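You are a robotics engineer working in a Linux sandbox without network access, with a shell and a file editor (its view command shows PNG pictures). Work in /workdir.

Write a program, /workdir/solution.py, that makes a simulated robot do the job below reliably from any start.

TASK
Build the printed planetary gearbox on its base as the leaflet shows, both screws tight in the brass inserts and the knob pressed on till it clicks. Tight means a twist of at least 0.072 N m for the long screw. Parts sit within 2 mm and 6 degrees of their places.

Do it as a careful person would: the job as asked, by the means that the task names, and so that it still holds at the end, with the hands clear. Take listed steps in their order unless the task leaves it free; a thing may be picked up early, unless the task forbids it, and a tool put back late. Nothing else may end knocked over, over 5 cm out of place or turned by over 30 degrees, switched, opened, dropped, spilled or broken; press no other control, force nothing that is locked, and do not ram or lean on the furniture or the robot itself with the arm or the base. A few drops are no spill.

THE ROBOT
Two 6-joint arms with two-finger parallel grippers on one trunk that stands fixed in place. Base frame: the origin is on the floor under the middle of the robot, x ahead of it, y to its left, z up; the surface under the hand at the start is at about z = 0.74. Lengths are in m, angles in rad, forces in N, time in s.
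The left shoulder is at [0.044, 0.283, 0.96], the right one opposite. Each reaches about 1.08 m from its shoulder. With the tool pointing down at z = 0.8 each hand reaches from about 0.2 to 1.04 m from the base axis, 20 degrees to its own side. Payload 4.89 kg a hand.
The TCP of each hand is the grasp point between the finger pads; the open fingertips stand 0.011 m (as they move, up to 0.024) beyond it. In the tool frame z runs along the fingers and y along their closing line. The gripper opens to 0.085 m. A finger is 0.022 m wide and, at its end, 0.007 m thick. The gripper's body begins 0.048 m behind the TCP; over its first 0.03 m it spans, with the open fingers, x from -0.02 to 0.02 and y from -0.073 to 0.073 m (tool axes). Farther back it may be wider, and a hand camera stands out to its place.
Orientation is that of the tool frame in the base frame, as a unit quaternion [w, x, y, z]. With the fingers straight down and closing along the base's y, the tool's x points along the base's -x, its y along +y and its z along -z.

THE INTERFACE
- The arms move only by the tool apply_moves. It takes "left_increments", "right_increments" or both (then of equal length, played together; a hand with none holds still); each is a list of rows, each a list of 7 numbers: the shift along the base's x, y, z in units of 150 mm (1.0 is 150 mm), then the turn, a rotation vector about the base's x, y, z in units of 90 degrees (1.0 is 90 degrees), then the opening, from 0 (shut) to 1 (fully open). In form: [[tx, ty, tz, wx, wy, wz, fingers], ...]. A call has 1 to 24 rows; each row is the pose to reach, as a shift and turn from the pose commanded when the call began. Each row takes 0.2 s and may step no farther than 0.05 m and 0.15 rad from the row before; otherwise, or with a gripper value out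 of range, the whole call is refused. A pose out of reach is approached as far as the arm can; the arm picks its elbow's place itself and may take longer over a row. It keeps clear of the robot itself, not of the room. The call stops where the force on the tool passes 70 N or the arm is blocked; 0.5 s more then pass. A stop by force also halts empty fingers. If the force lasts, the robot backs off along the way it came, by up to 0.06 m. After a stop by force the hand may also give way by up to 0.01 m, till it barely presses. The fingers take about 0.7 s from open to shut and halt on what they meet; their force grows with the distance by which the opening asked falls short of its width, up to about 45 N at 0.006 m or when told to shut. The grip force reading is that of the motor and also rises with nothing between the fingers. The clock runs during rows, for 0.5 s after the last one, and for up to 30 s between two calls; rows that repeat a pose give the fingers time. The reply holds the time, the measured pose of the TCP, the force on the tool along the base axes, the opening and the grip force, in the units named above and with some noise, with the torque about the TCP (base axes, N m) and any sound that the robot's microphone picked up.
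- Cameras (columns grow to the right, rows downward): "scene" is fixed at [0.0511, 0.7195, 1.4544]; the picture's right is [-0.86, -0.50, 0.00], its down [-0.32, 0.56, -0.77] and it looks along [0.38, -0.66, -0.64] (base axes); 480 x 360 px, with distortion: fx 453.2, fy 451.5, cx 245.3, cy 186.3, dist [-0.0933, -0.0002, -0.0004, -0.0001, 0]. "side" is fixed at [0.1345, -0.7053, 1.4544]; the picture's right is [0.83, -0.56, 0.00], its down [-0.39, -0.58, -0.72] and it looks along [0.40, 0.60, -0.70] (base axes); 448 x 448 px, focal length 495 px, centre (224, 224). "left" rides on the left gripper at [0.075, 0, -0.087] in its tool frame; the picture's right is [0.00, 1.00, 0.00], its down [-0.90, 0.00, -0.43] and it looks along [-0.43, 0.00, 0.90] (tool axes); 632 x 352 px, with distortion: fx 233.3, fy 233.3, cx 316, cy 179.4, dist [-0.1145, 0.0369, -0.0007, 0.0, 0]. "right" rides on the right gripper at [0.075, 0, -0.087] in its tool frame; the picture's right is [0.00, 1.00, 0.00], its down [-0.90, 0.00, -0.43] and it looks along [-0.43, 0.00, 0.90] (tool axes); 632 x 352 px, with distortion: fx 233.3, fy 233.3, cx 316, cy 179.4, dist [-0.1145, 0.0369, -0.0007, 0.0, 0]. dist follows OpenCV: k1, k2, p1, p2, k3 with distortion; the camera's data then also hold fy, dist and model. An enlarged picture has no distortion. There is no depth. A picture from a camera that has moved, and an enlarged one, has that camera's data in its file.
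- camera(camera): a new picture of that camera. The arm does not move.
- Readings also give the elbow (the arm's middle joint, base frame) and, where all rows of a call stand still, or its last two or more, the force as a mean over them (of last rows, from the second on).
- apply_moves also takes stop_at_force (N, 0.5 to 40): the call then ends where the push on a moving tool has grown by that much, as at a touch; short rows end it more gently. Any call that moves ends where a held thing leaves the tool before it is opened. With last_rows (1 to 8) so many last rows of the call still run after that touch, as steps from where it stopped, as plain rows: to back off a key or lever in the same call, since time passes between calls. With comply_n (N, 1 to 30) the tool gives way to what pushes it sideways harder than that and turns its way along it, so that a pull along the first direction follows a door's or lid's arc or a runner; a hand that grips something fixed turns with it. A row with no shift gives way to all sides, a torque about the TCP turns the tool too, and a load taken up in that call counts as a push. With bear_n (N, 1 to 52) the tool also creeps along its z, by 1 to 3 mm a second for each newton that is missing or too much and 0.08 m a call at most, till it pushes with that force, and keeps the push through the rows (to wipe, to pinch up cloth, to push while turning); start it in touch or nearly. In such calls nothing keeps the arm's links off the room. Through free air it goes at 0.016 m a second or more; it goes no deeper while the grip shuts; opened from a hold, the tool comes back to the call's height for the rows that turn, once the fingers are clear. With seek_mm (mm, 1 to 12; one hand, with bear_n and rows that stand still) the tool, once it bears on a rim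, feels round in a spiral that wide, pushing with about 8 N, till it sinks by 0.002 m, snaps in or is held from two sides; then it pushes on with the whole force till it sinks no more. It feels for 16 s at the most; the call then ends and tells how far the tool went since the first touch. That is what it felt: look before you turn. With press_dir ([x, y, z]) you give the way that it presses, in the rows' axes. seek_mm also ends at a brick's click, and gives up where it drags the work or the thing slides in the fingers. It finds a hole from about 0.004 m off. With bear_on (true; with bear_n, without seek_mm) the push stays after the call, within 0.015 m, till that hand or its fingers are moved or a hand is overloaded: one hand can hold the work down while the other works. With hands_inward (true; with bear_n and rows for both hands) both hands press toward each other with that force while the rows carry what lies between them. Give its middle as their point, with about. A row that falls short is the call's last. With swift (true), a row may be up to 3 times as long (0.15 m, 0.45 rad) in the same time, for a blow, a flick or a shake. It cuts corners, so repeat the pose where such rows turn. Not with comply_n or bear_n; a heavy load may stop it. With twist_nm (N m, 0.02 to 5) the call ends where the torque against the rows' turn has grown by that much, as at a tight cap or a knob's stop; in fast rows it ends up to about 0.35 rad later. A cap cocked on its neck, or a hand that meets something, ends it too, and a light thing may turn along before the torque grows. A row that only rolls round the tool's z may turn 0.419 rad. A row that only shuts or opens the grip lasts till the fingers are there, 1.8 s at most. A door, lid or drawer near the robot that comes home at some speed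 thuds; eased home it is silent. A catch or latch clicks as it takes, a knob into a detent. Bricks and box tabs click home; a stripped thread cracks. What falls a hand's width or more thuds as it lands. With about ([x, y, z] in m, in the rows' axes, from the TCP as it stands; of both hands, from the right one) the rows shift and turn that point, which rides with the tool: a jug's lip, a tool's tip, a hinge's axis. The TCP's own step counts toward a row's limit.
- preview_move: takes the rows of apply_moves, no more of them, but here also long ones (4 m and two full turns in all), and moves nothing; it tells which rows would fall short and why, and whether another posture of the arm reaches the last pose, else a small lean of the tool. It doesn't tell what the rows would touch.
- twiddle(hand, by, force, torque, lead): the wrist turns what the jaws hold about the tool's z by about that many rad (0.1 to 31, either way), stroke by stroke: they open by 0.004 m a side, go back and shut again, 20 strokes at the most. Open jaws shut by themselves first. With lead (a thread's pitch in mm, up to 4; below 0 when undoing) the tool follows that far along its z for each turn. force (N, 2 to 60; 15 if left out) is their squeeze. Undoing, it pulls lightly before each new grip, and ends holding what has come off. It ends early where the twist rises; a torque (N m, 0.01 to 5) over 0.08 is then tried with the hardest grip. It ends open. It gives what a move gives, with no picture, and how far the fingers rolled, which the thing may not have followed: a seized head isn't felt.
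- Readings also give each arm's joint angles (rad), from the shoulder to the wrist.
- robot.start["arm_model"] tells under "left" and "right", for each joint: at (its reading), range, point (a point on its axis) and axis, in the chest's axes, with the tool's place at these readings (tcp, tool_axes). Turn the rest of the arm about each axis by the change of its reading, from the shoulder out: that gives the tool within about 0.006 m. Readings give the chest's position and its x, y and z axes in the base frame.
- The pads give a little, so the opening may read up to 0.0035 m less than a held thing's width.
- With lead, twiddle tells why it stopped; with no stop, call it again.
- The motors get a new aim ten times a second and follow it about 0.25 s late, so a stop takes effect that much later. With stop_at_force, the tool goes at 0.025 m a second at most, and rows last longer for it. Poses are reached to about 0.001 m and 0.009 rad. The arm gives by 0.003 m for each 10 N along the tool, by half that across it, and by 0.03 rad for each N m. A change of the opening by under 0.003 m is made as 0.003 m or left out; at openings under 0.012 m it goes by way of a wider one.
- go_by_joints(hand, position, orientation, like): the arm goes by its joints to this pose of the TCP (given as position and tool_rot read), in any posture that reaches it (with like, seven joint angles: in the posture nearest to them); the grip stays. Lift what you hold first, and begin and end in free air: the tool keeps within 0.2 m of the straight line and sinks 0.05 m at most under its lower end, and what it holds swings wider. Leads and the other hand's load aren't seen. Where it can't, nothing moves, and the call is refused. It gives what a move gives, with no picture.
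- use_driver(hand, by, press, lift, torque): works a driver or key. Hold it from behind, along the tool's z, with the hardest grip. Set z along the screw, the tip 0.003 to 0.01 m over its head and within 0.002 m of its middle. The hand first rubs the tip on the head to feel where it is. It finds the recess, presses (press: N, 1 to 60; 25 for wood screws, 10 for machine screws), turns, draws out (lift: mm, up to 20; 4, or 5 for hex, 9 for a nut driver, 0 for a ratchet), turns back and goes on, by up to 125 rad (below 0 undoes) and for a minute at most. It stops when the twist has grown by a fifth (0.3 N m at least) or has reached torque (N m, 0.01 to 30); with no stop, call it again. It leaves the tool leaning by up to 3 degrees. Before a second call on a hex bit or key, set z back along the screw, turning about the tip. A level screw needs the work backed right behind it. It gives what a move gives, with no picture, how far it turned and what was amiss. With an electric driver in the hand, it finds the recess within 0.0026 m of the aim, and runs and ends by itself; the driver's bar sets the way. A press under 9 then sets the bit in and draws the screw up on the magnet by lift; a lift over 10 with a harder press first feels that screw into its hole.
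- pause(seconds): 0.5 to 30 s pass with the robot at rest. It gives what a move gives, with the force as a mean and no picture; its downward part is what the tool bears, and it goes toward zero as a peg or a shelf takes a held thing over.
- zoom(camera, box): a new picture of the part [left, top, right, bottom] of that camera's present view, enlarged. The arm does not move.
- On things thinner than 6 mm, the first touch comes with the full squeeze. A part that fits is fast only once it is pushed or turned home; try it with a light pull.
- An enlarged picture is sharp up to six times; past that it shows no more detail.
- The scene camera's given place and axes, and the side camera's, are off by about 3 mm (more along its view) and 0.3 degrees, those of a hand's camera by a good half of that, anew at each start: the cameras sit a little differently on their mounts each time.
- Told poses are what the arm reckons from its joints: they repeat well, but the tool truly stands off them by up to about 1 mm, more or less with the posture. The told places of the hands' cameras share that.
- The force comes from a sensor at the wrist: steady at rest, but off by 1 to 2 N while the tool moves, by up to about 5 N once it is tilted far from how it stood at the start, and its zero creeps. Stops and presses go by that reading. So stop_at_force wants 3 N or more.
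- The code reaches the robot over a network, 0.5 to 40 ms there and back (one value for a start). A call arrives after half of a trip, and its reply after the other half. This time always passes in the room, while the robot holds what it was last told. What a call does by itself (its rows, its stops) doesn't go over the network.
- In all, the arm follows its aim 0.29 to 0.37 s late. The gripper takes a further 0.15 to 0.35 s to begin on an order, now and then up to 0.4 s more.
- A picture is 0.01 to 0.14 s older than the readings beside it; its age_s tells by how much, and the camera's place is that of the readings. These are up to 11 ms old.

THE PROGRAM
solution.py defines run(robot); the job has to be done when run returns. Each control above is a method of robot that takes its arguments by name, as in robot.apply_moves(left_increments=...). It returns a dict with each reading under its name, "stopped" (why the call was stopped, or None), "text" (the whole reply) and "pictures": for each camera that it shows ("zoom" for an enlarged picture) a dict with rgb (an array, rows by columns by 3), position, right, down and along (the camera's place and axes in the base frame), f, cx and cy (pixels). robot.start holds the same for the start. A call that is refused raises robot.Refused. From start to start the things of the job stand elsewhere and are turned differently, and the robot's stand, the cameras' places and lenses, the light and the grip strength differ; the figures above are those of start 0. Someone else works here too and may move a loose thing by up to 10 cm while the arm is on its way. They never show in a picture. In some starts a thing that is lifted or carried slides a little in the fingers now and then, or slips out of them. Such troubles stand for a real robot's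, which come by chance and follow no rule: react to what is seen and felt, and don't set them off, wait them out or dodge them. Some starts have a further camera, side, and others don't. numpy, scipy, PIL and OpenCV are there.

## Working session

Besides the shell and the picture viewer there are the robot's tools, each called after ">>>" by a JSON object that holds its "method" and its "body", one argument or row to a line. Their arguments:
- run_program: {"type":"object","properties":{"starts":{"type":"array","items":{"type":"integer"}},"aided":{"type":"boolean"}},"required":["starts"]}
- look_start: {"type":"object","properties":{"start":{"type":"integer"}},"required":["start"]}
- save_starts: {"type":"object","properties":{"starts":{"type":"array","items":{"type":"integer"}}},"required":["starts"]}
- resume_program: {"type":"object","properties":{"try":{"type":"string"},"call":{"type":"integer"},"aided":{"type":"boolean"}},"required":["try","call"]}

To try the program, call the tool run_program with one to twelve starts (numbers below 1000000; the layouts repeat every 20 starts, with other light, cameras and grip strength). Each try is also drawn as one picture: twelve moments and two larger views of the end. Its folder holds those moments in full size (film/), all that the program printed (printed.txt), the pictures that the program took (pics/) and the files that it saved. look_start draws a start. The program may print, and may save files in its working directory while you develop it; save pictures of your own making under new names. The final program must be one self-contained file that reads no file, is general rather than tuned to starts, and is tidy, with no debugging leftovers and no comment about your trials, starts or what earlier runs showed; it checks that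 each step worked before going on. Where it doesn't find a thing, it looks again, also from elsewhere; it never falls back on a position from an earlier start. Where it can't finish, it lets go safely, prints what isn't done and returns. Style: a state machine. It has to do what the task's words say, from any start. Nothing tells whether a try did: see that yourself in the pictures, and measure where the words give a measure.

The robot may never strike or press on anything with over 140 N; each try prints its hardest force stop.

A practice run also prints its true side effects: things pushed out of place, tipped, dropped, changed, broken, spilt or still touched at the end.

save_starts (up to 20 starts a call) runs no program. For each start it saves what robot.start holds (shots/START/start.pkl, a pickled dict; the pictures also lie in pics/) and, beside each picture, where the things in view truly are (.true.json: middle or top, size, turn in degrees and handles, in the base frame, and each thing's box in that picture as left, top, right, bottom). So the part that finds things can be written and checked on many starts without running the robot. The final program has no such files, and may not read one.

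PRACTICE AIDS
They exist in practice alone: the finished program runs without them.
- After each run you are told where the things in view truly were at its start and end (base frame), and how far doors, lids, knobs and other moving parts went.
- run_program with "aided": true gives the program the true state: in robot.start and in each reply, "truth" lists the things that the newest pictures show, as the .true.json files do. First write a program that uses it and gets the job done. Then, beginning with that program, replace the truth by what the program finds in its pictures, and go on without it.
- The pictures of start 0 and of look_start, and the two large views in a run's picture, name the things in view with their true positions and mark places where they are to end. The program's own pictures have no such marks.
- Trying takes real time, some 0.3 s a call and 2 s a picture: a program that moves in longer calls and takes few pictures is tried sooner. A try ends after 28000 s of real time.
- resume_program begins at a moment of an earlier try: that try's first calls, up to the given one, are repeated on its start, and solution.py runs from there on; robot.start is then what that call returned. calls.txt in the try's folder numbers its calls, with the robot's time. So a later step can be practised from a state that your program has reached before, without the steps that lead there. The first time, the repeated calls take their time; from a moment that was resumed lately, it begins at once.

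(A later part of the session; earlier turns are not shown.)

```bash
cd /workdir; cat src/d_view.py src/e_survey.py
```

```text
# ---------------------------------------------------------------- measuring in pictures

WOBBLE = 0.15 * MM
CHANCE = 0.25   # the share of edges that agree with a picture by chance


def sample(image, pixels):
    """The image at these places, NaN outside it."""
    flat = pixels.reshape(-1, 2).astype(np.float32)
    padded = np.vstack([flat, np.zeros((-len(flat) % 512, 2), np.float32)]).reshape(-1, 512, 2)
    values = cv2.remap(image, padded, None, cv2.INTER_LINEAR, borderValue=(np.nan,) * 4)
    return values.reshape(-1, *image.shape[2:])[:len(flat)].reshape(pixels.shape[:-1] + image.shape[2:])


def contrast(inside, outside, look, level):
    difference = (inside - outside) / (level[..., None] + 15)
    plain = np.sqrt((difference ** 2).mean(-1))
    return np.nan_to_num(np.where(look.any(-1), (difference * look).sum(-1), plain))


def camera_pose(picture):
    axes = np.column_stack([picture["right"], picture["down"], picture["along"]])
    return pose(picture["position"], Rotation.from_matrix(axes).as_matrix())


class View:
    """An enlarged picture with the place of its camera and the blinds: shapes that block the sight."""

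    def __init__(self, picture, mount, blinds=()):
        self.told = camera_pose(picture)
        self.told_focal = picture["f"]
        self.centre = np.array([picture["cx"], picture["cy"]]) - 0.5
        self.rgb = np.asarray(picture["rgb"])
        self.blinds = list(blinds)
        self.softened = {}
        self.correct(mount)

    def correct(self, mount):
        """Applies the camera's true seat on the hand: shift, turn and change of focal length."""
        self.camera = self.told @ pose(mount[:3], turn(mount[3:6]))
        self.eye = self.camera[:3, 3]
        self.focal = self.told_focal * (1 + mount[6])

    def image(self, blur=0.8):
        blur = max(round(blur * 2) / 2, 0.8)
        if blur not in self.softened:
            self.softened = {blur: cv2.GaussianBlur(self.rgb.astype(np.float32), (0, 0), blur)}
        return self.softened[blur]

    def edginess(self):
        tones = np.log(self.image() + 12)
        slopes = [cv2.Sobel(tones, -1, *order, scale=0.25) for order in ((1, 0), (0, 1))]
        return np.hypot(*slopes).max(-1)

    def project(self, points):
        local = (points - self.eye) @ self.camera[:3, :3]
        return local[..., :2] / np.maximum(local[..., 2:], 0.01) * self.focal + self.centre

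    def scale(self, point):
        """Pixels to the metre at a point."""
        return self.focal / max((point - self.eye) @ self.camera[:3, 2], 0.01)

    def shows(self, points, margin=3):
        pixels = self.project(points)
        inside = ((pixels > margin) & (pixels < np.array(self.rgb.shape[1::-1]) - margin)).all(-1)
        for shape, place in self.blinds:
            back = inverse(place)
            inside &= ~shape.hides(carry(back, points), carry(back, self.eye))
        return inside

    def edges(self, shape, place):
        """The shape's edges in sight: own points, outward directions in the picture, looks."""
        rows = shape.edges(carry(inverse(place), self.eye))
        rows = rows[self.shows(carry(place, rows[:, :3]))]
        pixels, along, out = (self.project(carry(place, rows[:, :3] + 1e-4 * step))
                              for step in (0, rows[:, 3:6], rows[:, 6:9]))
        normals = unit(along - pixels)[:, ::-1] * (1, -1)
        normals *= np.sign(((out - pixels) * normals).sum(1) + 1e-12)[:, None]
        return rows[:, :3], normals, rows[:, 9:]

    def match(self, shape, place, reach, wobble=0):
        """Looks for each edge within reach (pixels): own points, normals, pixels, weights."""
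        points, normals, looks = self.edges(shape, place)
        if len(points) == 0:
            return points, normals, normals, np.zeros(0)
        pixels = self.project(carry(place, points)) + wobble
        steps = np.arange(-np.ceil(reach) - 1.5, np.ceil(reach) + 1.6, 0.5)
        profile = sample(self.image(), pixels[:, None] + normals[:, None] * steps[:, None])
        level = np.nan_to_num(profile).mean((1, 2))[:, None]
        strength = contrast(profile[:, :-4], profile[:, 4:], looks[:, None], level)
        before, peak, after, steps = strength[:, :-2], strength[:, 1:-1], strength[:, 2:], steps[3:-3]
        merit = np.sqrt(np.maximum(peak, 0)) * ((peak >= before) & (peak > after))
        merit *= np.exp(-(steps / reach) ** 2 / 2)
        best = np.arange(len(points)), merit.argmax(1)
        before, peak, after = before[best], peak[best], after[best]
        offset = steps[best[1]] + (before - after) / np.minimum(4 * (before - 2 * peak + after), -1e-6)
        weights = np.clip((peak - 0.025) / 0.05, 0, 1) * (merit[best] > 0)
        return points, normals, pixels + normals * np.clip(offset, -reach, reach)[:, None], weights


def scan(shape, views, places, offsets, step):
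    """How well the edges show for each of the places, shifted by each of the offsets."""
    scores = np.full((len(views), len(places), len(offsets)), np.nan)
    for i, view in enumerate(views):
        gap = max(0.7 * step * view.scale(places[0][:3, 3]), 1.0)
        image = view.image(0.6 * gap)
        for j, place in enumerate(places):
            points, normals, looks = view.edges(shape, place)
            if len(points) < 12:
                continue
            pixels = view.project(carry(place, points) + offsets[:, None])
            inside, outside = sample(image, pixels - gap * normals), sample(image, pixels + gap * normals)
            strength = contrast(inside, outside, looks, (inside + outside).mean(-1) / 2)
            scores[i, j] = np.tanh(strength / 0.2).mean(1)
    return np.nansum(scores, 0) / np.maximum(np.isfinite(scores).sum(0), 1)


def grid(reach, step):
    line = np.arange(-round(reach / step), round(reach / step) + 1) * step
    return np.array([(x, y, 0) for x in line for y in line if np.hypot(x, y) <= reach + step / 2])


def best_of(shape, views, places, offsets, step, count=1):
    """The best shift for each of the best places."""
    scores = scan(shape, views, places, offsets, step)
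    return [pose(offsets[scores[j].argmax()]) @ places[j] for j in np.argsort(-scores.max(1))[:count]]


class Fit(NamedTuple):
    """A pose, with the share and the number of edges by which the pictures bear it out."""
    place: np.ndarray
    share: float = 0.0
    count: int = 0

    @property
    def evidence(self):
        return (self.share - CHANCE) * self.count

    def beats(self, other, margin=0.06):
        return self.evidence > other.evidence + margin * other.count


def best_fit(fits):
    return max(fits, key=lambda found: found.evidence)


def fit(shape, views, place, doubt, reach=1.5 * MM, pivot=(0, 0, 0), axes=np.eye(3)):
    """Moves the shape onto its edges.

    doubt says how far (three shifts of the pivot, three turns, in the axes) it may lie from the given pose.
    Each picture may be shifted a little too, as the camera's place is not told exactly.
    """
    prior, scales = place, np.array([view.scale(place[:3, 3]) for view in views])
    stiffness = np.diag(1 / np.r_[np.maximum(doubt, 1e-6), np.repeat(WOBBLE * scales, 2)] ** 2)
    stiffness[:6, :6] = np.kron(np.eye(2), axes) @ stiffness[:6, :6] @ np.kron(np.eye(2), axes.T)
    wobbles = np.zeros((len(views), 2))
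    for fraction in (1, 0.6, 0.35, 0.2, 0.1, 0):
        reaches = np.maximum(fraction * reach * scales, 1.8)
        matches = [view.match(shape, place, r, wobble) for view, r, wobble in zip(views, reaches, wobbles)]
        for _ in range(3):
            centre, agree = carry(place, pivot), []
            away = np.r_[centre - carry(prior, pivot), turn_vector(place @ inverse(prior)), wobbles.ravel()]
            normal, pull = stiffness.copy(), stiffness @ away
            for i, (view, (points, normals, pixels, weights)) in enumerate(zip(views, matches)):
                world = carry(place, points)
                seen = view.project(world)
                errors = ((seen + wobbles[i] - pixels) * normals).sum(1)
                slopes = ((view.project(world + np.eye(3)[:, None] * 1e-5) - seen) * normals).sum(2).T / 1e-5
                slopes = np.hstack([slopes, np.cross(world - centre, slopes), np.kron(np.eye(len(views))[i], normals)])
                agree.append(weights * (np.abs(errors) < np.clip(0.15 * MM * scales[i], 0.6, 1.5)))
                weights = weights / (1 + (errors / (0.3 * reaches[i])) ** 2) ** 2
                normal += slopes.T @ (slopes * weights[:, None])
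                pull += slopes.T @ (errors * weights)
            change = -np.linalg.solve(normal, pull)
            place = pose(centre + change[:3], turn(change[3:6])) @ pose(-centre) @ place
            wobbles += change[6:].reshape(-1, 2)
    agree = np.concatenate(agree)
    count = max(len(agree), 20)
    return Fit(place, agree.sum() / count, count)


def doubts(level=0.0, height=0.0, tilt=0.0, yaw=0.0):
    return np.array([level * MM, level * MM, height * MM, tilt, tilt, yaw])


def locate(kind, views, place, doubt, reach=6 * MM, shape=None):
    """Fits a thing at a pose, or at the place within reach of it that clearly suits the pictures better."""
    shape = shape or kind.shape
    span = min(kind.period / 2, 2 * doubt[5])
    places = [place @ spin(angle) for angle in np.linspace(-span, span, 1 + 2 * int(span / 0.07))]
    step = max(reach / 8, 0.6 * MM)
    there, *others = (fit(shape, views, start, doubt, 1.5 * step, kind.middle)
                      for start in [place, *best_of(shape, views, places, grid(reach, step), step, 2)])
    return best_fit(others) if best_fit(others).beats(there, 0.03) else there


def fit_held(kind, views, tool, grasp):
    """Fits a thing in the fingers. Returns the fit and whether it has clearly slid or turned from the grasp.

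    One camera cannot tell how far away a thin thing is, so such a thing is taken to slide only downward.
    """
    axes, held, is_thin = tool[:3, :3], tool @ grasp, kind.width < 10 * MM
    grip, yaw = tool @ pose(carry(grasp, kind.middle)), 0.015 if kind is DRIVER else 0.05 * (kind.period > 0)

    def refit(start, across, along, turning):
        doubt = np.array([across * MM, 0.5 * MM, along * MM, 0.012, turning, yaw])
        return fit(kind.shape, views, start, doubt, MM + kind.height / 70, kind.middle, axes)

    def loosely(starts):
        return best_fit(refit(start, 0.4 if is_thin else 1.5, 2, 0.04) for start in starts)

    firm = refit(held, 0.4, 0.4, 0.015 if kind.stands else 0.004)
    slides = np.outer(np.arange(-12, 17) * MM, unit(UP @ axes * (-1, 0, -1)) @ axes.T)
    moved = loosely([held, *(pose(slides[i]) @ held for i in (10, 14)), *best_of(kind.shape, views, [held], slides, MM)])
    if max(firm.share, moved.share) < 1.2 * kind.sure:
        angles = np.arange(-25, 26) * min(MM / kind.size, 0.025)
        places = [grip @ lean(angle) @ inverse(grip) @ held for angle in angles]
        if not is_thin:
            slides = np.array([(x, 0, z) for x in range(-7, 8) for z in range(-8, 15)]) * MM @ axes.T
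        turned = loosely(best_of(kind.shape, views, places, slides, MM, 4))
        moved = turned if turned.beats(moved, 0.1) else moved
    return (moved, True) if moved.beats(firm, 0.1) else (firm, False)


def rest_poses(kind, tilt, ground, point, pivot):
    """The poses in which a thing may lie, tilted so (degrees) on a ground (mm), with its pivot over a point."""
    step = np.clip(6 * MM / kind.size, 0.06, 0.35)
    headings = np.arange(0, 2 * np.pi, step) if tilt % 180 else [0]
    spins = np.arange(0, kind.period - 1e-6, 0.5 if tilt % 180 else min(step, 0.15)) if kind.period else [0]
    if tilt == 90 and kind.period == np.pi / 2:
        spins = [0]
    places = [shift(*point[:2]) @ spin(heading) @ lean(np.radians(tilt)) @ spin(angle) @ pose(-pivot)
              for heading in headings for angle in spins]
    return [shift(z=TABLE + ground * MM - carry(place, kind.hull)[:, 2].min()) @ place for place in places]


def rummage(kind, views, point, grounds):
    """Finds a thing that lies near a point in whatever way, on one of the grounds (mm over the table)."""
    centre, fits, doubt = UP * kind.height / 2, [], doubts(5, 3, 0.2, 0.2)
    reach = np.clip(0.35 * kind.size, 12 * MM, 22 * MM)
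    for tilt, ground in {*kind.rests, *itertools.product((0, *kind.falls), grounds)}:
        places = rest_poses(kind, tilt, ground, point, centre)
        for start in best_of(kind.shape, views, places, grid(reach, reach / 7), reach / 7, 2):
            start = best_of(kind.shape, views, [start], grid(4 * MM, MM), MM)[0]
            fits.append(fit(kind.shape, views, start, doubt, 3 * MM, centre))
    return fit(kind.shape, views, best_fit(fits).place, doubt, 1.5 * MM, centre)


def to_tooth(kind, views, place):
    """A gear's pose, turned so that its x axis runs through a tooth."""
    angle = np.radians(np.arange(0, 360, 0.5))
    ridges = []
    for view, (radius, drop) in itertools.product(views, ((6.5, 0), (7, 0.05), (7.5, 0.2), (8, 0.5))):
        circle = np.column_stack([radius * np.cos(angle), radius * np.sin(angle), 0 * angle + kind.teeth - drop])
        points = carry(place, circle * MM)
        light = np.log(sample(view.image(), view.project(points))[:, :2].mean(1) + 8)
        light[~view.shows(points)] = np.nan
        ridge = np.tanh((light - np.maximum(np.roll(light, 9), np.roll(light, -9))) / 0.2)
        ridges.append(np.maximum(np.nan_to_num(ridge), 0).reshape(12, 60))
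    ridge = np.vstack(ridges).mean(0)
    phase = np.angle((np.maximum(ridge - ridge.mean(), 0) * np.exp(12j * angle[:60])).sum()) / 12
    return place @ spin(phase)


def calibrate(views, shape, place):
    """Finds the camera's true seat on the hand from views of the gearbox. Returns it with the gearbox's pose."""
    spread = np.r_[np.repeat([1.5, 2, 3, 10, 50], [3, 3, 1, 2, 1]) * MM, np.full(3 * len(views), WOBBLE)]

    def unpack(values):
        for view in views:
            view.correct(values[:7])
        return shift(*values[7:9]) @ place @ spin(values[9])

    def errors(values):
        base, rows = unpack(values), [0.5 * values / spread]
        for view, wobble, (points, normals, pixels, weights) in zip(views, values[10:].reshape(-1, 3), matches):
            rows.append(((view.project(carry(base, points) + wobble) - pixels) * normals).sum(1) * weights)
        return np.concatenate(rows)

    values = np.zeros(len(spread))
    for _ in range(2):
        base = unpack(values)
        matches = [view.match(shape, locate(BASE, [view], base, doubts(5, 5, 0.01, 0.03), shape=shape).place, 1.8)
                   for view in views]
        values = least_squares(errors, values, loss="soft_l1", f_scale=0.5, x_scale=1e-3).x
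    return values[:7], unpack(values)


# ---------------------------------------------------------------- finding things on the table

# Ranges of brightness, red against green and blue against green, as logarithms against the table's.
COLOURS = {
    "table": ((-1.2, 0.7), (-0.10, 0.09), (-0.12, 0.09)),
    "yellow": ((-0.8, 1), (0.1, 0.5), (-2, -0.42)),
    "wood": ((-0.3, 1.2), (0.15, 0.6), (-0.6, -0.05)),
    "orange": ((-1, 1), (0.5, 1.2), (-1.2, -0.2)),
    "red": ((-1.5, 1), (0.5, 2), (-0.18, 0.35)),
    "teal": ((-1.2, 1), (-1.2, -0.17), (0, 0.35)),
    "blue": ((-1.2, 1), (-1.2, -0.05), (0.45, 2)),
    "grey": ((-0.7, 0.6), (0.03, 0.33), (0.06, 0.35)),
    "pale": ((-0.4, 1.5), (0.06, 0.3), (0, 0.3)),
    "dim": ((-4, -0.15), (-0.1, 0.45), (-0.15, 0.5)),
    "black": ((-4, -0.6), (-0.15, 0.45), (-0.05, 0.5)),
}
AREA = np.array([[0.10, -0.70], [0.90, 0.65]])


def area_points(cell, height):
    x, y = np.meshgrid(*(np.arange(low, high, cell) for low, high in AREA.T), indexing="ij")
    return np.dstack([x, y, np.full_like(x, height)])


def ring_kernel(inner, outer, cell):
    line = np.arange(-int(outer / cell), int(outer / cell) + 1) * cell
    radius = np.hypot(*np.meshgrid(line, line))
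    kernel = ((radius >= inner) & (radius <= outer)).astype(np.float32)
    return kernel / kernel.sum()


class Survey:
    """A set of pictures of the table from above."""

    CELL = 1.5 * MM

    def __init__(self, views):
        self.views = views
        bare = area_points(0.01, TABLE)[15:45, 40:100]
        pixels = np.vstack([sample(view.image(), view.project(bare)).reshape(-1, 3) for view in views])
        table = np.nanmedian(pixels, axis=0)
        self.colours = []
        for view in views:
            red, green, blue = np.log((view.image() + 4) / (table + 4)).transpose(2, 0, 1)
            tones = np.dstack([(red + green + blue) / 3, red - green, blue - green])
            masks = {name: cv2.inRange(tones, *np.array(ranges, float).T) > 0
                     for name, ranges in COLOURS.items()}
            self.colours.append(dict(masks, light=tones[..., 0].copy(), all=np.ones(red.shape, bool)))

    def colour(self, index, name, pixels):
        return sample(self.colours[index][name].astype(np.float32), pixels)

    def nearest(self, point, count=3):
        views = [view for view in self.views if view.shows(point[None], 12)[0]]
        return sorted(views, key=lambda view: np.linalg.norm(view.eye - point))[:count]

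    def peaks(self, maps, points, count, least, spacing):
        """The strongest places of maps over the table, one map for each picture. Two must show a place."""
        strength = np.sort(maps, axis=0)[-2:].mean(0)
        peaks, least = [], max(least, 0.3 * strength.max())
        while len(peaks) < count and strength.max() > least:
            row, column = np.unravel_index(strength.argmax(), strength.shape)
            peaks.append((points[row, column], strength.max()))
            cv2.circle(strength, (int(column), int(row)), int(spacing / self.CELL), 0, -1)
        return peaks

    def spots(self, kind, count):
        """The places that look most like the kind's mark."""
        height, rings = kind.mark[:2]
        points = area_points(self.CELL, TABLE + height * MM)
        marks = []
        for index, view in enumerate(self.views):
            pixels, mark = view.project(points), 0
            for name, inner, outer, weight in rings:
                seen = self.colour(index, name, pixels)
                kernel = ring_kernel(inner * MM, outer * MM, self.CELL)
                mark = mark + weight * cv2.filter2D(np.nan_to_num(seen), -1, kernel)
            marks.append(np.where(np.isnan(seen), 0, mark))
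        return self.peaks(marks, points, count, 0.12, max(12 * MM, kind.width / 2))

    def changes(self, earlier, kind, ignored, count):
        """The places that show edges which the earlier survey lacks, but for those on a map of ignored places."""
        points, maps = area_points(self.CELL, TABLE + 6 * MM), []
        ignored = cv2.dilate(ignored.astype(np.uint8), np.ones((13, 13)))[map_cells(points)]
        for views in zip(self.views, earlier.views):
            new, old = (sample(view.edginess(), view.project(points)) for view in views)
            gain = np.nan_to_num(new - 1.3 * cv2.dilate(np.nan_to_num(old, nan=9), np.ones((3, 3))))
            gain = np.clip(gain, 0, 0.25) * (1 - ignored)
            maps.append(cv2.GaussianBlur(gain, (0, 0), max(kind.size / 4, 6 * MM) / self.CELL))
        return self.peaks(maps, points, count, 0.002, max(15 * MM, kind.size / 2))

    def measure(self, kind, poses, reach=4.5 * MM):
        """Fits a thing near the one of these poses that suits the pictures best, resting as its kind does."""
        views = self.nearest(carry(poses[0], UP * kind.height))
        if not views:
            return Fit(poses[0])
        doubt = doubts(5, 1, 0.2 if tilt_of(poses[0]) > 0.1 else 0, 0.2 if kind.period else 0)
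        starts = best_of(kind.shape, views, poses, grid(reach, 1.5 * MM), 1.5 * MM, 2)
        found = best_fit(fit(kind.shape, views, start, doubt, 2.5 * MM, kind.middle) for start in starts)
        lowest = carry(found.place, kind.hull)[:, 2].min()
        drop = min((TABLE + ground * MM - lowest for _, ground in kind.rests), key=abs)
        return found._replace(place=shift(z=drop) @ found.place)

    def find(self, kind, count=1):
        """The likeliest poses of things of a kind as they are laid out, the best first."""
        pivot = np.r_[kind.mark[2], 0] * MM if len(kind.mark) > 2 else kind.middle
        candidates = []
        for spot, mark in self.spots(kind, count + (11 if kind is BASE else 4)):
            fits = []
            for tilt, ground in kind.rests:
                if not (tilt and fits[0].share > 0.45):
                    fits.append(self.measure(kind, rest_poses(kind, tilt, ground, spot, pivot)))
            found = max(fits, key=lambda found: found.share)
            candidates.append((found.place, found.share + 0.4 * min(mark, 1)))
        kept = []
        for place, merit in sorted(candidates, key=lambda candidate: -candidate[1]):
            if merit > 0.25 and all(apart(place, other) > 12 * MM for other in kept):
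                kept.append(place)
        return kept[:count]
```

```bash
cd /workdir; cat src/f_hand.py src/g_room.py src/h_steps.py
```

```text
# ---------------------------------------------------------------- the hands

DOWN = pose(rotation=np.diag([-1.0, 1.0, -1.0]))
FULL_WIDTH = 0.085
UPPER_ARM, FOREARM = 0.425, 0.392
GIVE = 0.3 * MM   # for each newton along the tool


class Trouble(Exception):
    """Something did not go as planned."""


def tip_length(width):
    """How far the fingertips stand beyond the TCP at this opening."""
    return np.sqrt(0.0575 ** 2 - (width / 2 - 0.0055) ** 2) - 0.033


def pointing_down(position, yaw=0.0):
    return pose(position) @ spin(yaw) @ DOWN


def finger_shape(width):
    """The fingers as they block the camera's sight, in the tool's frame."""
    half, tip = width / 2 / MM, tip_length(width) / MM
    shape = Shape()
    for side in (-1, 1):
        shape.box(11.5, 4.2, tip - 38, tip + 0.5, (0, side * (half + 3.5)))
        shape.box(9, 4, tip - 38, tip - 5, (0, side * (half + 10)))
        shape.box(18, 16, tip - 70, tip - 37, (0, side * (half + 14)))
    return shape


def hand_points(width):
    """Points on the hand's surface in the tool's frame, each with the relative margin it needs."""
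    half, tip = width / 2, tip_length(width)
    rows = [(x, half + y, tip, 1) for x in np.linspace(-0.011, 0.011, 6) for y in (0, 0.0035, 0.007)]
    rows += [(x, half + 0.013, tip - 0.006, 1) for x in np.linspace(-0.008, 0.008, 5)]
    rows += [(x, half + y, tip - 0.02, 1) for x in (-0.011, 0, 0.011) for y in (0, 0.007, 0.014)]
    rows += [(x, half + y, tip - 0.04, 1.5) for x in (-0.016, 0, 0.016) for y in (0, 0.012, 0.025)]
    rows += [(x, y, -0.048, 2) for x in (-0.02, 0, 0.02) for y in (0.01, 0.035)]
    rows += [(x, 0.07, -0.07 + 0.45 * width, 2) for x in (-0.013, 0.013)]
    rows += [(x, y, -0.074, 2) for x in (-0.062, -0.04, 0.065, 0.085) for y in (0.005, 0.023)]
    rows += [(0.102, y, -0.088, 2) for y in (0.005, 0.023)]
    rows += [(0.04 * np.cos(a), 0.04 * np.sin(a), z, 2) for a in (0.3, 1.1, 2.0, 2.8) for z in (-0.095, -0.19)]
    rows = np.array(rows)
    return np.vstack([rows, rows * (1, -1, 1, 1)])


class Hand:
    """One arm with its gripper and its camera."""

    def __init__(self, robot, name):
        self.robot, self.name = robot, name
        self.side = 1 if name == "left" else -1
        self.load = None         # the thing that is held
        self.grasp = None        # its pose in the tool's frame, as last measured
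        self.first_grasp = None  # the same when it was gripped or had last moved in the fingers
        self.heard = ""
        self.read(robot.start)
        self.aim, self.opening = self.tool, FULL_WIDTH
        self.shoulder = np.add(robot.start["chest position"], robot.start["arm_model"][name]["point"][0])
        self.lens = robot.start["pictures"][name]
        self.seat = inverse(self.tool) @ camera_pose(self.lens)
        self.mount = np.zeros(7)

    @property
    def held(self):
        return self.tool @ self.grasp

    def read(self, reply):
        w, x, y, z = reply[self.name + "_tool_rot"]
        self.tool = pose(reply[self.name + "_position"], Rotation.from_quat([x, y, z, w]).as_matrix())
        self.width = reply[self.name + "_width"]
        self.force = np.array(reply.get(self.name + "_mean force", reply[self.name + "_force"]))
        self.heard += str(reply.get("heard") or "")
        if self.load and self.width < self.opening + 1.5 * MM:
            self.load.place, self.load.lost = shift(z=TABLE - self.held[2, 3]) @ self.held, True
            self.load, self.aim = None, self.tool
            raise Trouble("it slipped out of the fingers")

    def take(self, thing):
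        """Notes that the fingers have closed on a thing, which centres it between them."""
        self.load, grasp = thing, inverse(self.tool) @ thing.place
        self.grasp = self.first_grasp = shift(y=-carry(grasp, thing.kind.middle)[1]) @ grasp

    def heading(self, tool):
        """The tool's yaw, counted so that it runs through the wrist's range without a jump."""
        middle = -0.5 * self.side
        return middle + wrap(yaw_of(tool @ DOWN) - middle)

    def strain(self, tool):
        """The cost of rolling the wrist away from its easiest heading."""
        return 0.5 * abs(self.heading(tool) + 0.3 * self.side)

    def joints(self, tool):
        """For a tool pose: the direction across the arm's plane, the first wrist joint, and its place in the plane."""
        centre = carry(tool, -0.242 * UP)
        x, y, _ = centre - self.shoulder
        pan = np.arctan2(y, x) + self.side * np.arcsin(min(0.134 / np.hypot(x, y), 1))
        across = np.array([-np.sin(pan), np.cos(pan), 0])
        wrist = centre - 0.1 * unit(np.cross(tool[:3, 2], across))
        return across, wrist, (wrist - self.shoulder) @ np.cross(across, UP), wrist[2] - self.shoulder[2]

    def reaches(self, tool):
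        """Whether the arm gets to a pose, clear of the trunk and of the other arm in its parking place."""
        across, _, out, up = self.joints(tool)
        roll = np.arccos(np.clip(-tool[:3, 0] @ unit(np.cross(tool[:3, 2], across)), -1, 1))
        x, y, _ = carry(tool, [(0, 0, 0), (0, 0, -0.242)]).T
        return (0.155 < np.hypot(out, up) < 0.805 and out > 0.06 and abs(tool[:3, 2] @ across) < 0.85 and roll < 2.7
                and x.min() > 0.19 and (-self.side * y < 0.21 + np.maximum(x - 0.3, 0)).all())

    def arm_points(self, tool):
        """Points under the wrist's housings and the forearm for a tool pose, with their relative margins."""
        across, wrist, out, up = self.joints(tool)
        ahead, distance = np.cross(across, UP), np.hypot(out, up)
        cosine = (UPPER_ARM ** 2 + distance ** 2 - FOREARM ** 2) / (2 * UPPER_ARM * distance)
        slope = np.arctan2(up, out) + np.arccos(np.clip(cosine, -1, 1))
        elbow = self.shoulder + UPPER_ARM * (np.cos(slope) * ahead + np.sin(slope) * UP)
        end, centre = wrist + self.side * 0.13 * across, carry(tool, -0.242 * UP)
        points = [np.linspace(a, b, 1 + int(np.linalg.norm(b - a) / 0.03)) + radius * (s * aside - np.sqrt(1 - s * s) * UP)
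                  for a, b, aside, radius in ((end + 0.04 * ahead, (end + elbow) / 2, across, 0.068),
                                              (wrist, end + self.side * 0.04 * across, ahead, 0.055),
                                              (wrist, centre, across, 0.05))
                  for s in (-0.6, 0, 0.6)]
        return np.pad(np.vstack(points), ((0, 0), (0, 1)), constant_values=2)

    def body_points(self, tool, width):
        """Points on the hand and under the arm for a tool pose, with their relative margins."""
        rows = hand_points(width)
        return np.vstack([np.column_stack([carry(tool, rows[:, :3]), rows[:, 3]]), self.arm_points(tool)])

    def line(self, start, goal, step=0.04):
        """Poses from one tool pose to another, at most a step apart."""
        yaws = np.array([self.heading(start), self.heading(goal)])
        leans = np.array([swing(-start[:3, 2]), swing(-goal[:3, 2])])
        places = np.array([start[:3, 3], goal[:3, 3]])
        angle = abs(yaws[1] - yaws[0]) + np.linalg.norm(leans[1] - leans[0])
        count = max(1, int(np.ceil(max(np.linalg.norm(places[1] - places[0]) / step, angle / 0.135))))
        return [pose(mix @ places, turn(mix @ leans)) @ spin(mix @ yaws) @ DOWN
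                for mix in np.linspace((1, 0), (0, 1), count + 1)[1:]]

    def play(self, poses, **options):
        """Moves the tool through the poses. Returns whether it got through without being stopped."""
        while poses:
            batch = poses[:24]
            rows = [[*((p[:3, 3] - self.aim[:3, 3]) / 0.15), *(turn_vector(p @ inverse(self.aim)) / (np.pi / 2)),
                     self.opening / FULL_WIDTH] for p in batch]
            reply = self.robot.apply_moves(**{self.name + "_increments": np.array(rows).tolist()}, **options)
            self.read(reply)
            if not reply["stopped"]:
                self.aim, poses = batch[-1], poses[24:]
                continue
            nearest = int(np.argmin([np.linalg.norm(p - self.tool) for p in batch]))
            if "held thing" in reply["stopped"]:
                # Fingers that only stood on something have left it; a true loss shows in their width.
                self.aim, poses = self.tool, poses[nearest:]
                self.read(self.robot.pause(seconds=0.5))
            else:
                self.aim = shift(z=(self.tool - batch[nearest])[2, 3]) @ batch[nearest]
                return False
        return True

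    def go(self, *goals, step=0.04, **options):
        """Moves along straight lines through the goals and comes to rest. Returns whether it got there."""
        poses = [self.aim]
        for goal in goals:
            poses += self.line(poses[-1], goal, step)
        arrived = self.play(poses[1:] + poses[-1:] * 2, **options)
        error = self.tool - self.aim
        if np.linalg.norm(self.force) < 2.5 and (np.linalg.norm(error[:3, 3]) > 1.5 * MM
                                                 or np.linalg.norm(error[:3, :3]) > 0.025):
            self.aim = self.tool
        return arrived and np.linalg.norm(error[:3, 3]) < 12 * MM

    def rise(self, height, step=0.02):
        return self.go(shift(z=height) @ self.aim, step=step)

    def bear(self, force, rows=8, **options):
        """Lets the tool creep down until it pushes with the force."""
        self.play([self.aim] * rows, bear_n=force, press_dir=[0, 0, -1], **options)
        self.aim = shift(z=-GIVE * max(self.force[2], 0)) @ self.tool

    def set_fingers(self, width):
        self.opening = min(width, FULL_WIDTH)
        self.play([self.aim] * 3)

    def settle(self, goal, point, tolerance, tries=6):
        """Nudges the tool until a point of its frame stands, seen from above, where the goal has it."""
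        wanted = carry(goal, point)
        for attempt in range(tries):
            error = wanted - carry(self.tool, point)
            if np.hypot(*error[:2]) < tolerance * (1 + attempt / 6) or error[2] < -1.8 * MM:
                return
            aim = pose(0.7 * error) @ self.aim
            self.play([shift(z=2 * MM) @ aim, aim, aim, aim])

    def look(self, points, margin, blinds=()):
        """An enlarged picture of one or more points, with a margin around them."""
        lens, size = self.lens, np.array(self.lens["rgb"].shape[1::-1])
        local = carry(inverse(self.tool @ self.seat), np.atleast_2d(points))
        low, high = ((local[:, :2] - margin) / local[:, 2:]).min(0), ((local[:, :2] + margin) / local[:, 2:]).max(0)
        half = size / np.clip((size / (high - low)).min() / lens["f"], 1.3, 6) / 2
        ray = (low + high) / 2
        focal = lens["f"] * (1 + np.dot(lens.get("dist", (0, 0))[:2], (ray @ ray, (ray @ ray) ** 2)))
        middle = np.clip(ray * focal + (lens["cx"], lens["cy"]), half, size - half)
        picture = self.robot.zoom(camera=self.name, box=[*(middle - half).tolist(), *(middle + half).tolist()])
        return View(picture["pictures"]["zoom"], self.mount, [(finger_shape(self.width), self.tool), *blinds])

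    def look_past(self, points, margin):
        """An enlarged picture of something beyond the thing that is held."""
        return self.look(points, margin, [(self.load.kind.shape, self.held)] if self.load else [])

    def measure_grasp(self):
        """Measures how the held thing sits in the fingers; it may have slid or turned in them."""
        kind, hull = self.load.kind, self.load.kind.hull
        ends = [hull[hull[:, 2] > 0.2], hull[hull[:, 2] < 0.125]] if kind is DRIVER else [hull]
        views = [self.look(carry(self.held, points), 9 * MM) for points in ends]
        found, has_moved = fit_held(kind, views, self.tool, self.first_grasp)
        if found.share < 0.75 * kind.sure:
            raise Trouble("it is not clear how it sits in the fingers")
        self.grasp = inverse(self.tool) @ found.place
        if has_moved:
            self.first_grasp = self.grasp


# ---------------------------------------------------------------- keeping clear

class Thing:
    def __init__(self, kind, place, lost=False):
        self.kind, self.place = kind, place
        self.lost = lost   # whether it has to be looked for

    @property
    def middle(self):
        return carry(self.place, self.kind.middle)

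    @property
    def centre(self):
        return carry(self.place, UP * self.kind.height / 2)

    @property
    def top(self):
        return carry(self.place, UP * self.kind.height)

    @property
    def hull(self):
        return carry(self.place, self.kind.hull)

    @property
    def blind(self):
        return self.kind.shape, self.place


MAP_CELL = 1 * MM
MAP_POINTS = area_points(MAP_CELL, TABLE)


def map_cells(points):
    cells = np.round((points[..., :2] - AREA[0]) / MAP_CELL).astype(int)
    return tuple(np.moveaxis(np.clip(cells, 0, np.array(MAP_POINTS.shape[:2]) - 1), -1, 0))


def height_map(things):
    """How high the things stand over each cell of the table; 0 where there is none."""
    heights = np.zeros(MAP_POINTS.shape[:2], np.float32)
    for thing in things:
        for hull in thing.kind.shape.hulls():
            points = carry(thing.place, hull)
            cells = np.round((points[:, :2] - AREA[0]) / MAP_CELL).astype(np.int32)
            low = np.maximum(cells.min(0), 0)
            patch = heights[low[0]:max(cells[:, 0].max() + 1, 0), low[1]:max(cells[:, 1].max() + 1, 0)]
            if patch.size:
                solid = np.zeros(patch.shape, np.float32)
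                cv2.fillConvexPoly(solid, cv2.convexHull((cells - low)[:, ::-1].copy()), points[:, 2].max())
                np.maximum(patch, solid, out=patch)
    return heights


class Room:
    """Where a survey shows the bare table, and cautious heights for whatever it shows beside the known things."""

    def __init__(self, survey, things):
        bare = np.zeros(MAP_POINTS.shape[:2], np.uint8)
        for index, view in enumerate(survey.views):
            pixels = np.array([view.project(row) for row in MAP_POINTS], np.float32)
            bare |= survey.colour(index, "table", pixels) > 0.5
        bare = cv2.morphologyEx(bare, cv2.MORPH_OPEN, np.ones((5, 5)))
        _, labels, stats, _ = cv2.connectedComponentsWithStats(bare)
        self.bare = (labels == 1 + stats[1:, cv2.CC_STAT_AREA].argmax()).astype(np.uint8)
        top = np.vstack(cv2.findContours(self.bare, cv2.RETR_EXTERNAL, cv2.CHAIN_APPROX_SIMPLE)[0])[:, 0]
        table = np.zeros_like(bare)
        cv2.fillConvexPoly(table, cv2.convexHull(np.vstack([top, top + (0, len(bare))]).astype(np.int32)), 1)
        known = cv2.dilate(height_map(things), np.ones((13, 13))) > 0
        inside = cv2.distanceTransform(table & (1 - bare) & ~known, cv2.DIST_L2, 3) * MAP_CELL
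        self.guessed = np.where(inside > 2 * MM, TABLE + np.minimum(3 * inside, 0.26), 0).astype(np.float32)


class Relief:
    """The heights over the table at one moment."""

    RADII = np.repeat([0, 1, 2, 3, 4.5, 6, 8, 10], 10) * MM
    STENCIL = RADII[:, None] * np.array([(np.cos(a), np.sin(a)) for a in np.arange(80) * 0.64])

    def __init__(self, room, things):
        self.bare, self.known = room.bare, height_map(things)
        self.heights = np.maximum(self.known, room.guessed)

    def gap(self, rows, heights):
        """How far (to 12 mm) the points could shift sideways without touching; below 0 if they touch."""
        margin = rows[:, 3:]
        ground = np.maximum(heights[map_cells(rows[:, None, :2] + self.STENCIL * margin[..., None])], TABLE)
        hits = ground > rows[:, 2:3] - (margin - 1) * 6 * MM
        if hits[:, 0].any():
            return -hits[:, 0].sum() * MM
        return self.RADII[hits.any(0)].min() if hits.any() else 12 * MM

    def allows(self, hand, tool):
        """Whether the arm gets to a pose without touching the table or a known thing. It would not feel that."""
        return hand.reaches(tool) and self.gap(hand.arm_points(tool), self.known) > 5 * MM

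    def cramp(self, hand, tool, width):
        """The cost of the little room that a hand has at a pose."""
        gap = self.gap(hand.body_points(tool, width), self.heights)
        return 12 * MM / gap if gap > 0 else 25 - gap / MM

    def is_clear(self, hand, tool):
        """Whether the hand, with what it holds, is well clear of everything at a pose."""
        rows = hand.body_points(tool, max(hand.width, hand.opening))
        if hand.load:
            held = carry(tool @ hand.grasp, hand.load.kind.hull)
            rows = np.vstack([rows, np.pad(held, ((0, 0), (0, 1)), constant_values=3)])
        return self.gap(rows, self.heights) >= 8 * MM

    def clear_above(self, hand, tool):
        """The pose, raised until the hand is well clear there."""
        while tool[2, 3] < 1.15 and not self.is_clear(hand, tool):
            tool = shift(z=0.01) @ tool
        return tool

    def free_spots(self, near, count):
        """Points on the bare table, far from everything on it and close to the given one."""
        room = cv2.distanceTransform(self.bare & (self.heights < TABLE), cv2.DIST_L2, 3) * MAP_CELL
        merit = np.minimum(room, 0.07) - 0.1 * np.linalg.norm(MAP_POINTS[..., :2] - near, axis=-1)
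        for _ in range(count):
            row, column = np.unravel_index(merit.argmax(), merit.shape)
            cv2.circle(merit, (int(column), int(row)), int(0.07 / MAP_CELL), -1, -1)
            yield MAP_POINTS[row, column]

    def grounds(self, point, reach):
        """The heights (mm over the table) on which a thing near a point is likeliest to lie."""
        around = np.maximum(self.known[map_cells(point + grid(reach, 4 * MM))], TABLE)
        levels, counts = np.unique(np.round((around - TABLE) / MM), return_counts=True)
        return [level for level in levels[np.argsort(-counts)[:2]] if level < 110] or [0]


# ---------------------------------------------------------------- the leaflet

class Step:
    """One part to build in. Heights are in mm.

    seat: how high its lower end stands over the table when it is home
    entry: how far above its seat it may first touch
    slack: how far above its seat it is in far enough to be let go
    spot: where it stands on the base, or the number of a carrier's pin
    twist: how far (rad) it may be turned to and fro to make it go in
    press: the force (N) that pushes it home
    """

    def __init__(self, name, kind, seat, entry, slack, spot=(0, 0), twist=0.0, press=0.0):
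        self.name, self.kind, self.spot, self.twist, self.press = name, kind, spot, twist, press
        self.seat, self.entry, self.slack = seat * MM, entry * MM, slack * MM


def planets(stage, seat):
    return [Step(f"planet {pin + 1} of stage {stage}", PLANET, seat, 11, 6, pin) for pin in range(3)]


STEPS = [
    Step("the bearing in the base", BEARING, 26, 4, 2.3, press=15),
    Step("the output carrier", OUTPUT_CARRIER, 17, 16, 5),
    *planets(1, 41),
    *(Step(f"dowel {n + 1}", DOWEL, 10, 20, 11, spot) for n, spot in enumerate(DOWEL_HOLES)),
    Step("the lower ring", RING, 30, 58, 5, twist=0.02),
    Step("the middle carrier", MIDDLE_CARRIER, 41, 12, 6, twist=0.25),
    *planets(2, 62),
    Step("the upper ring", RING, 54, 34, 5, twist=0.02),
    Step("the sun gear", SUN, 62, 12, 6, twist=0.25),
    Step("the cover", COVER, 78, 26, 2, twist=0.02),
    Step("the bearing in the cover", BEARING, 82, 22, 2.3, press=15),
    *(Step(f"screw {n + 1}", SCREW, 29, 57, 20, spot) for n, spot in enumerate(INSERTS)),
    Step("the screws tightened and the driver back in its block", DRIVER, 0, 64, 10),
    Step("the knob", KNOB, 93, 11, 6, press=38),
]
```

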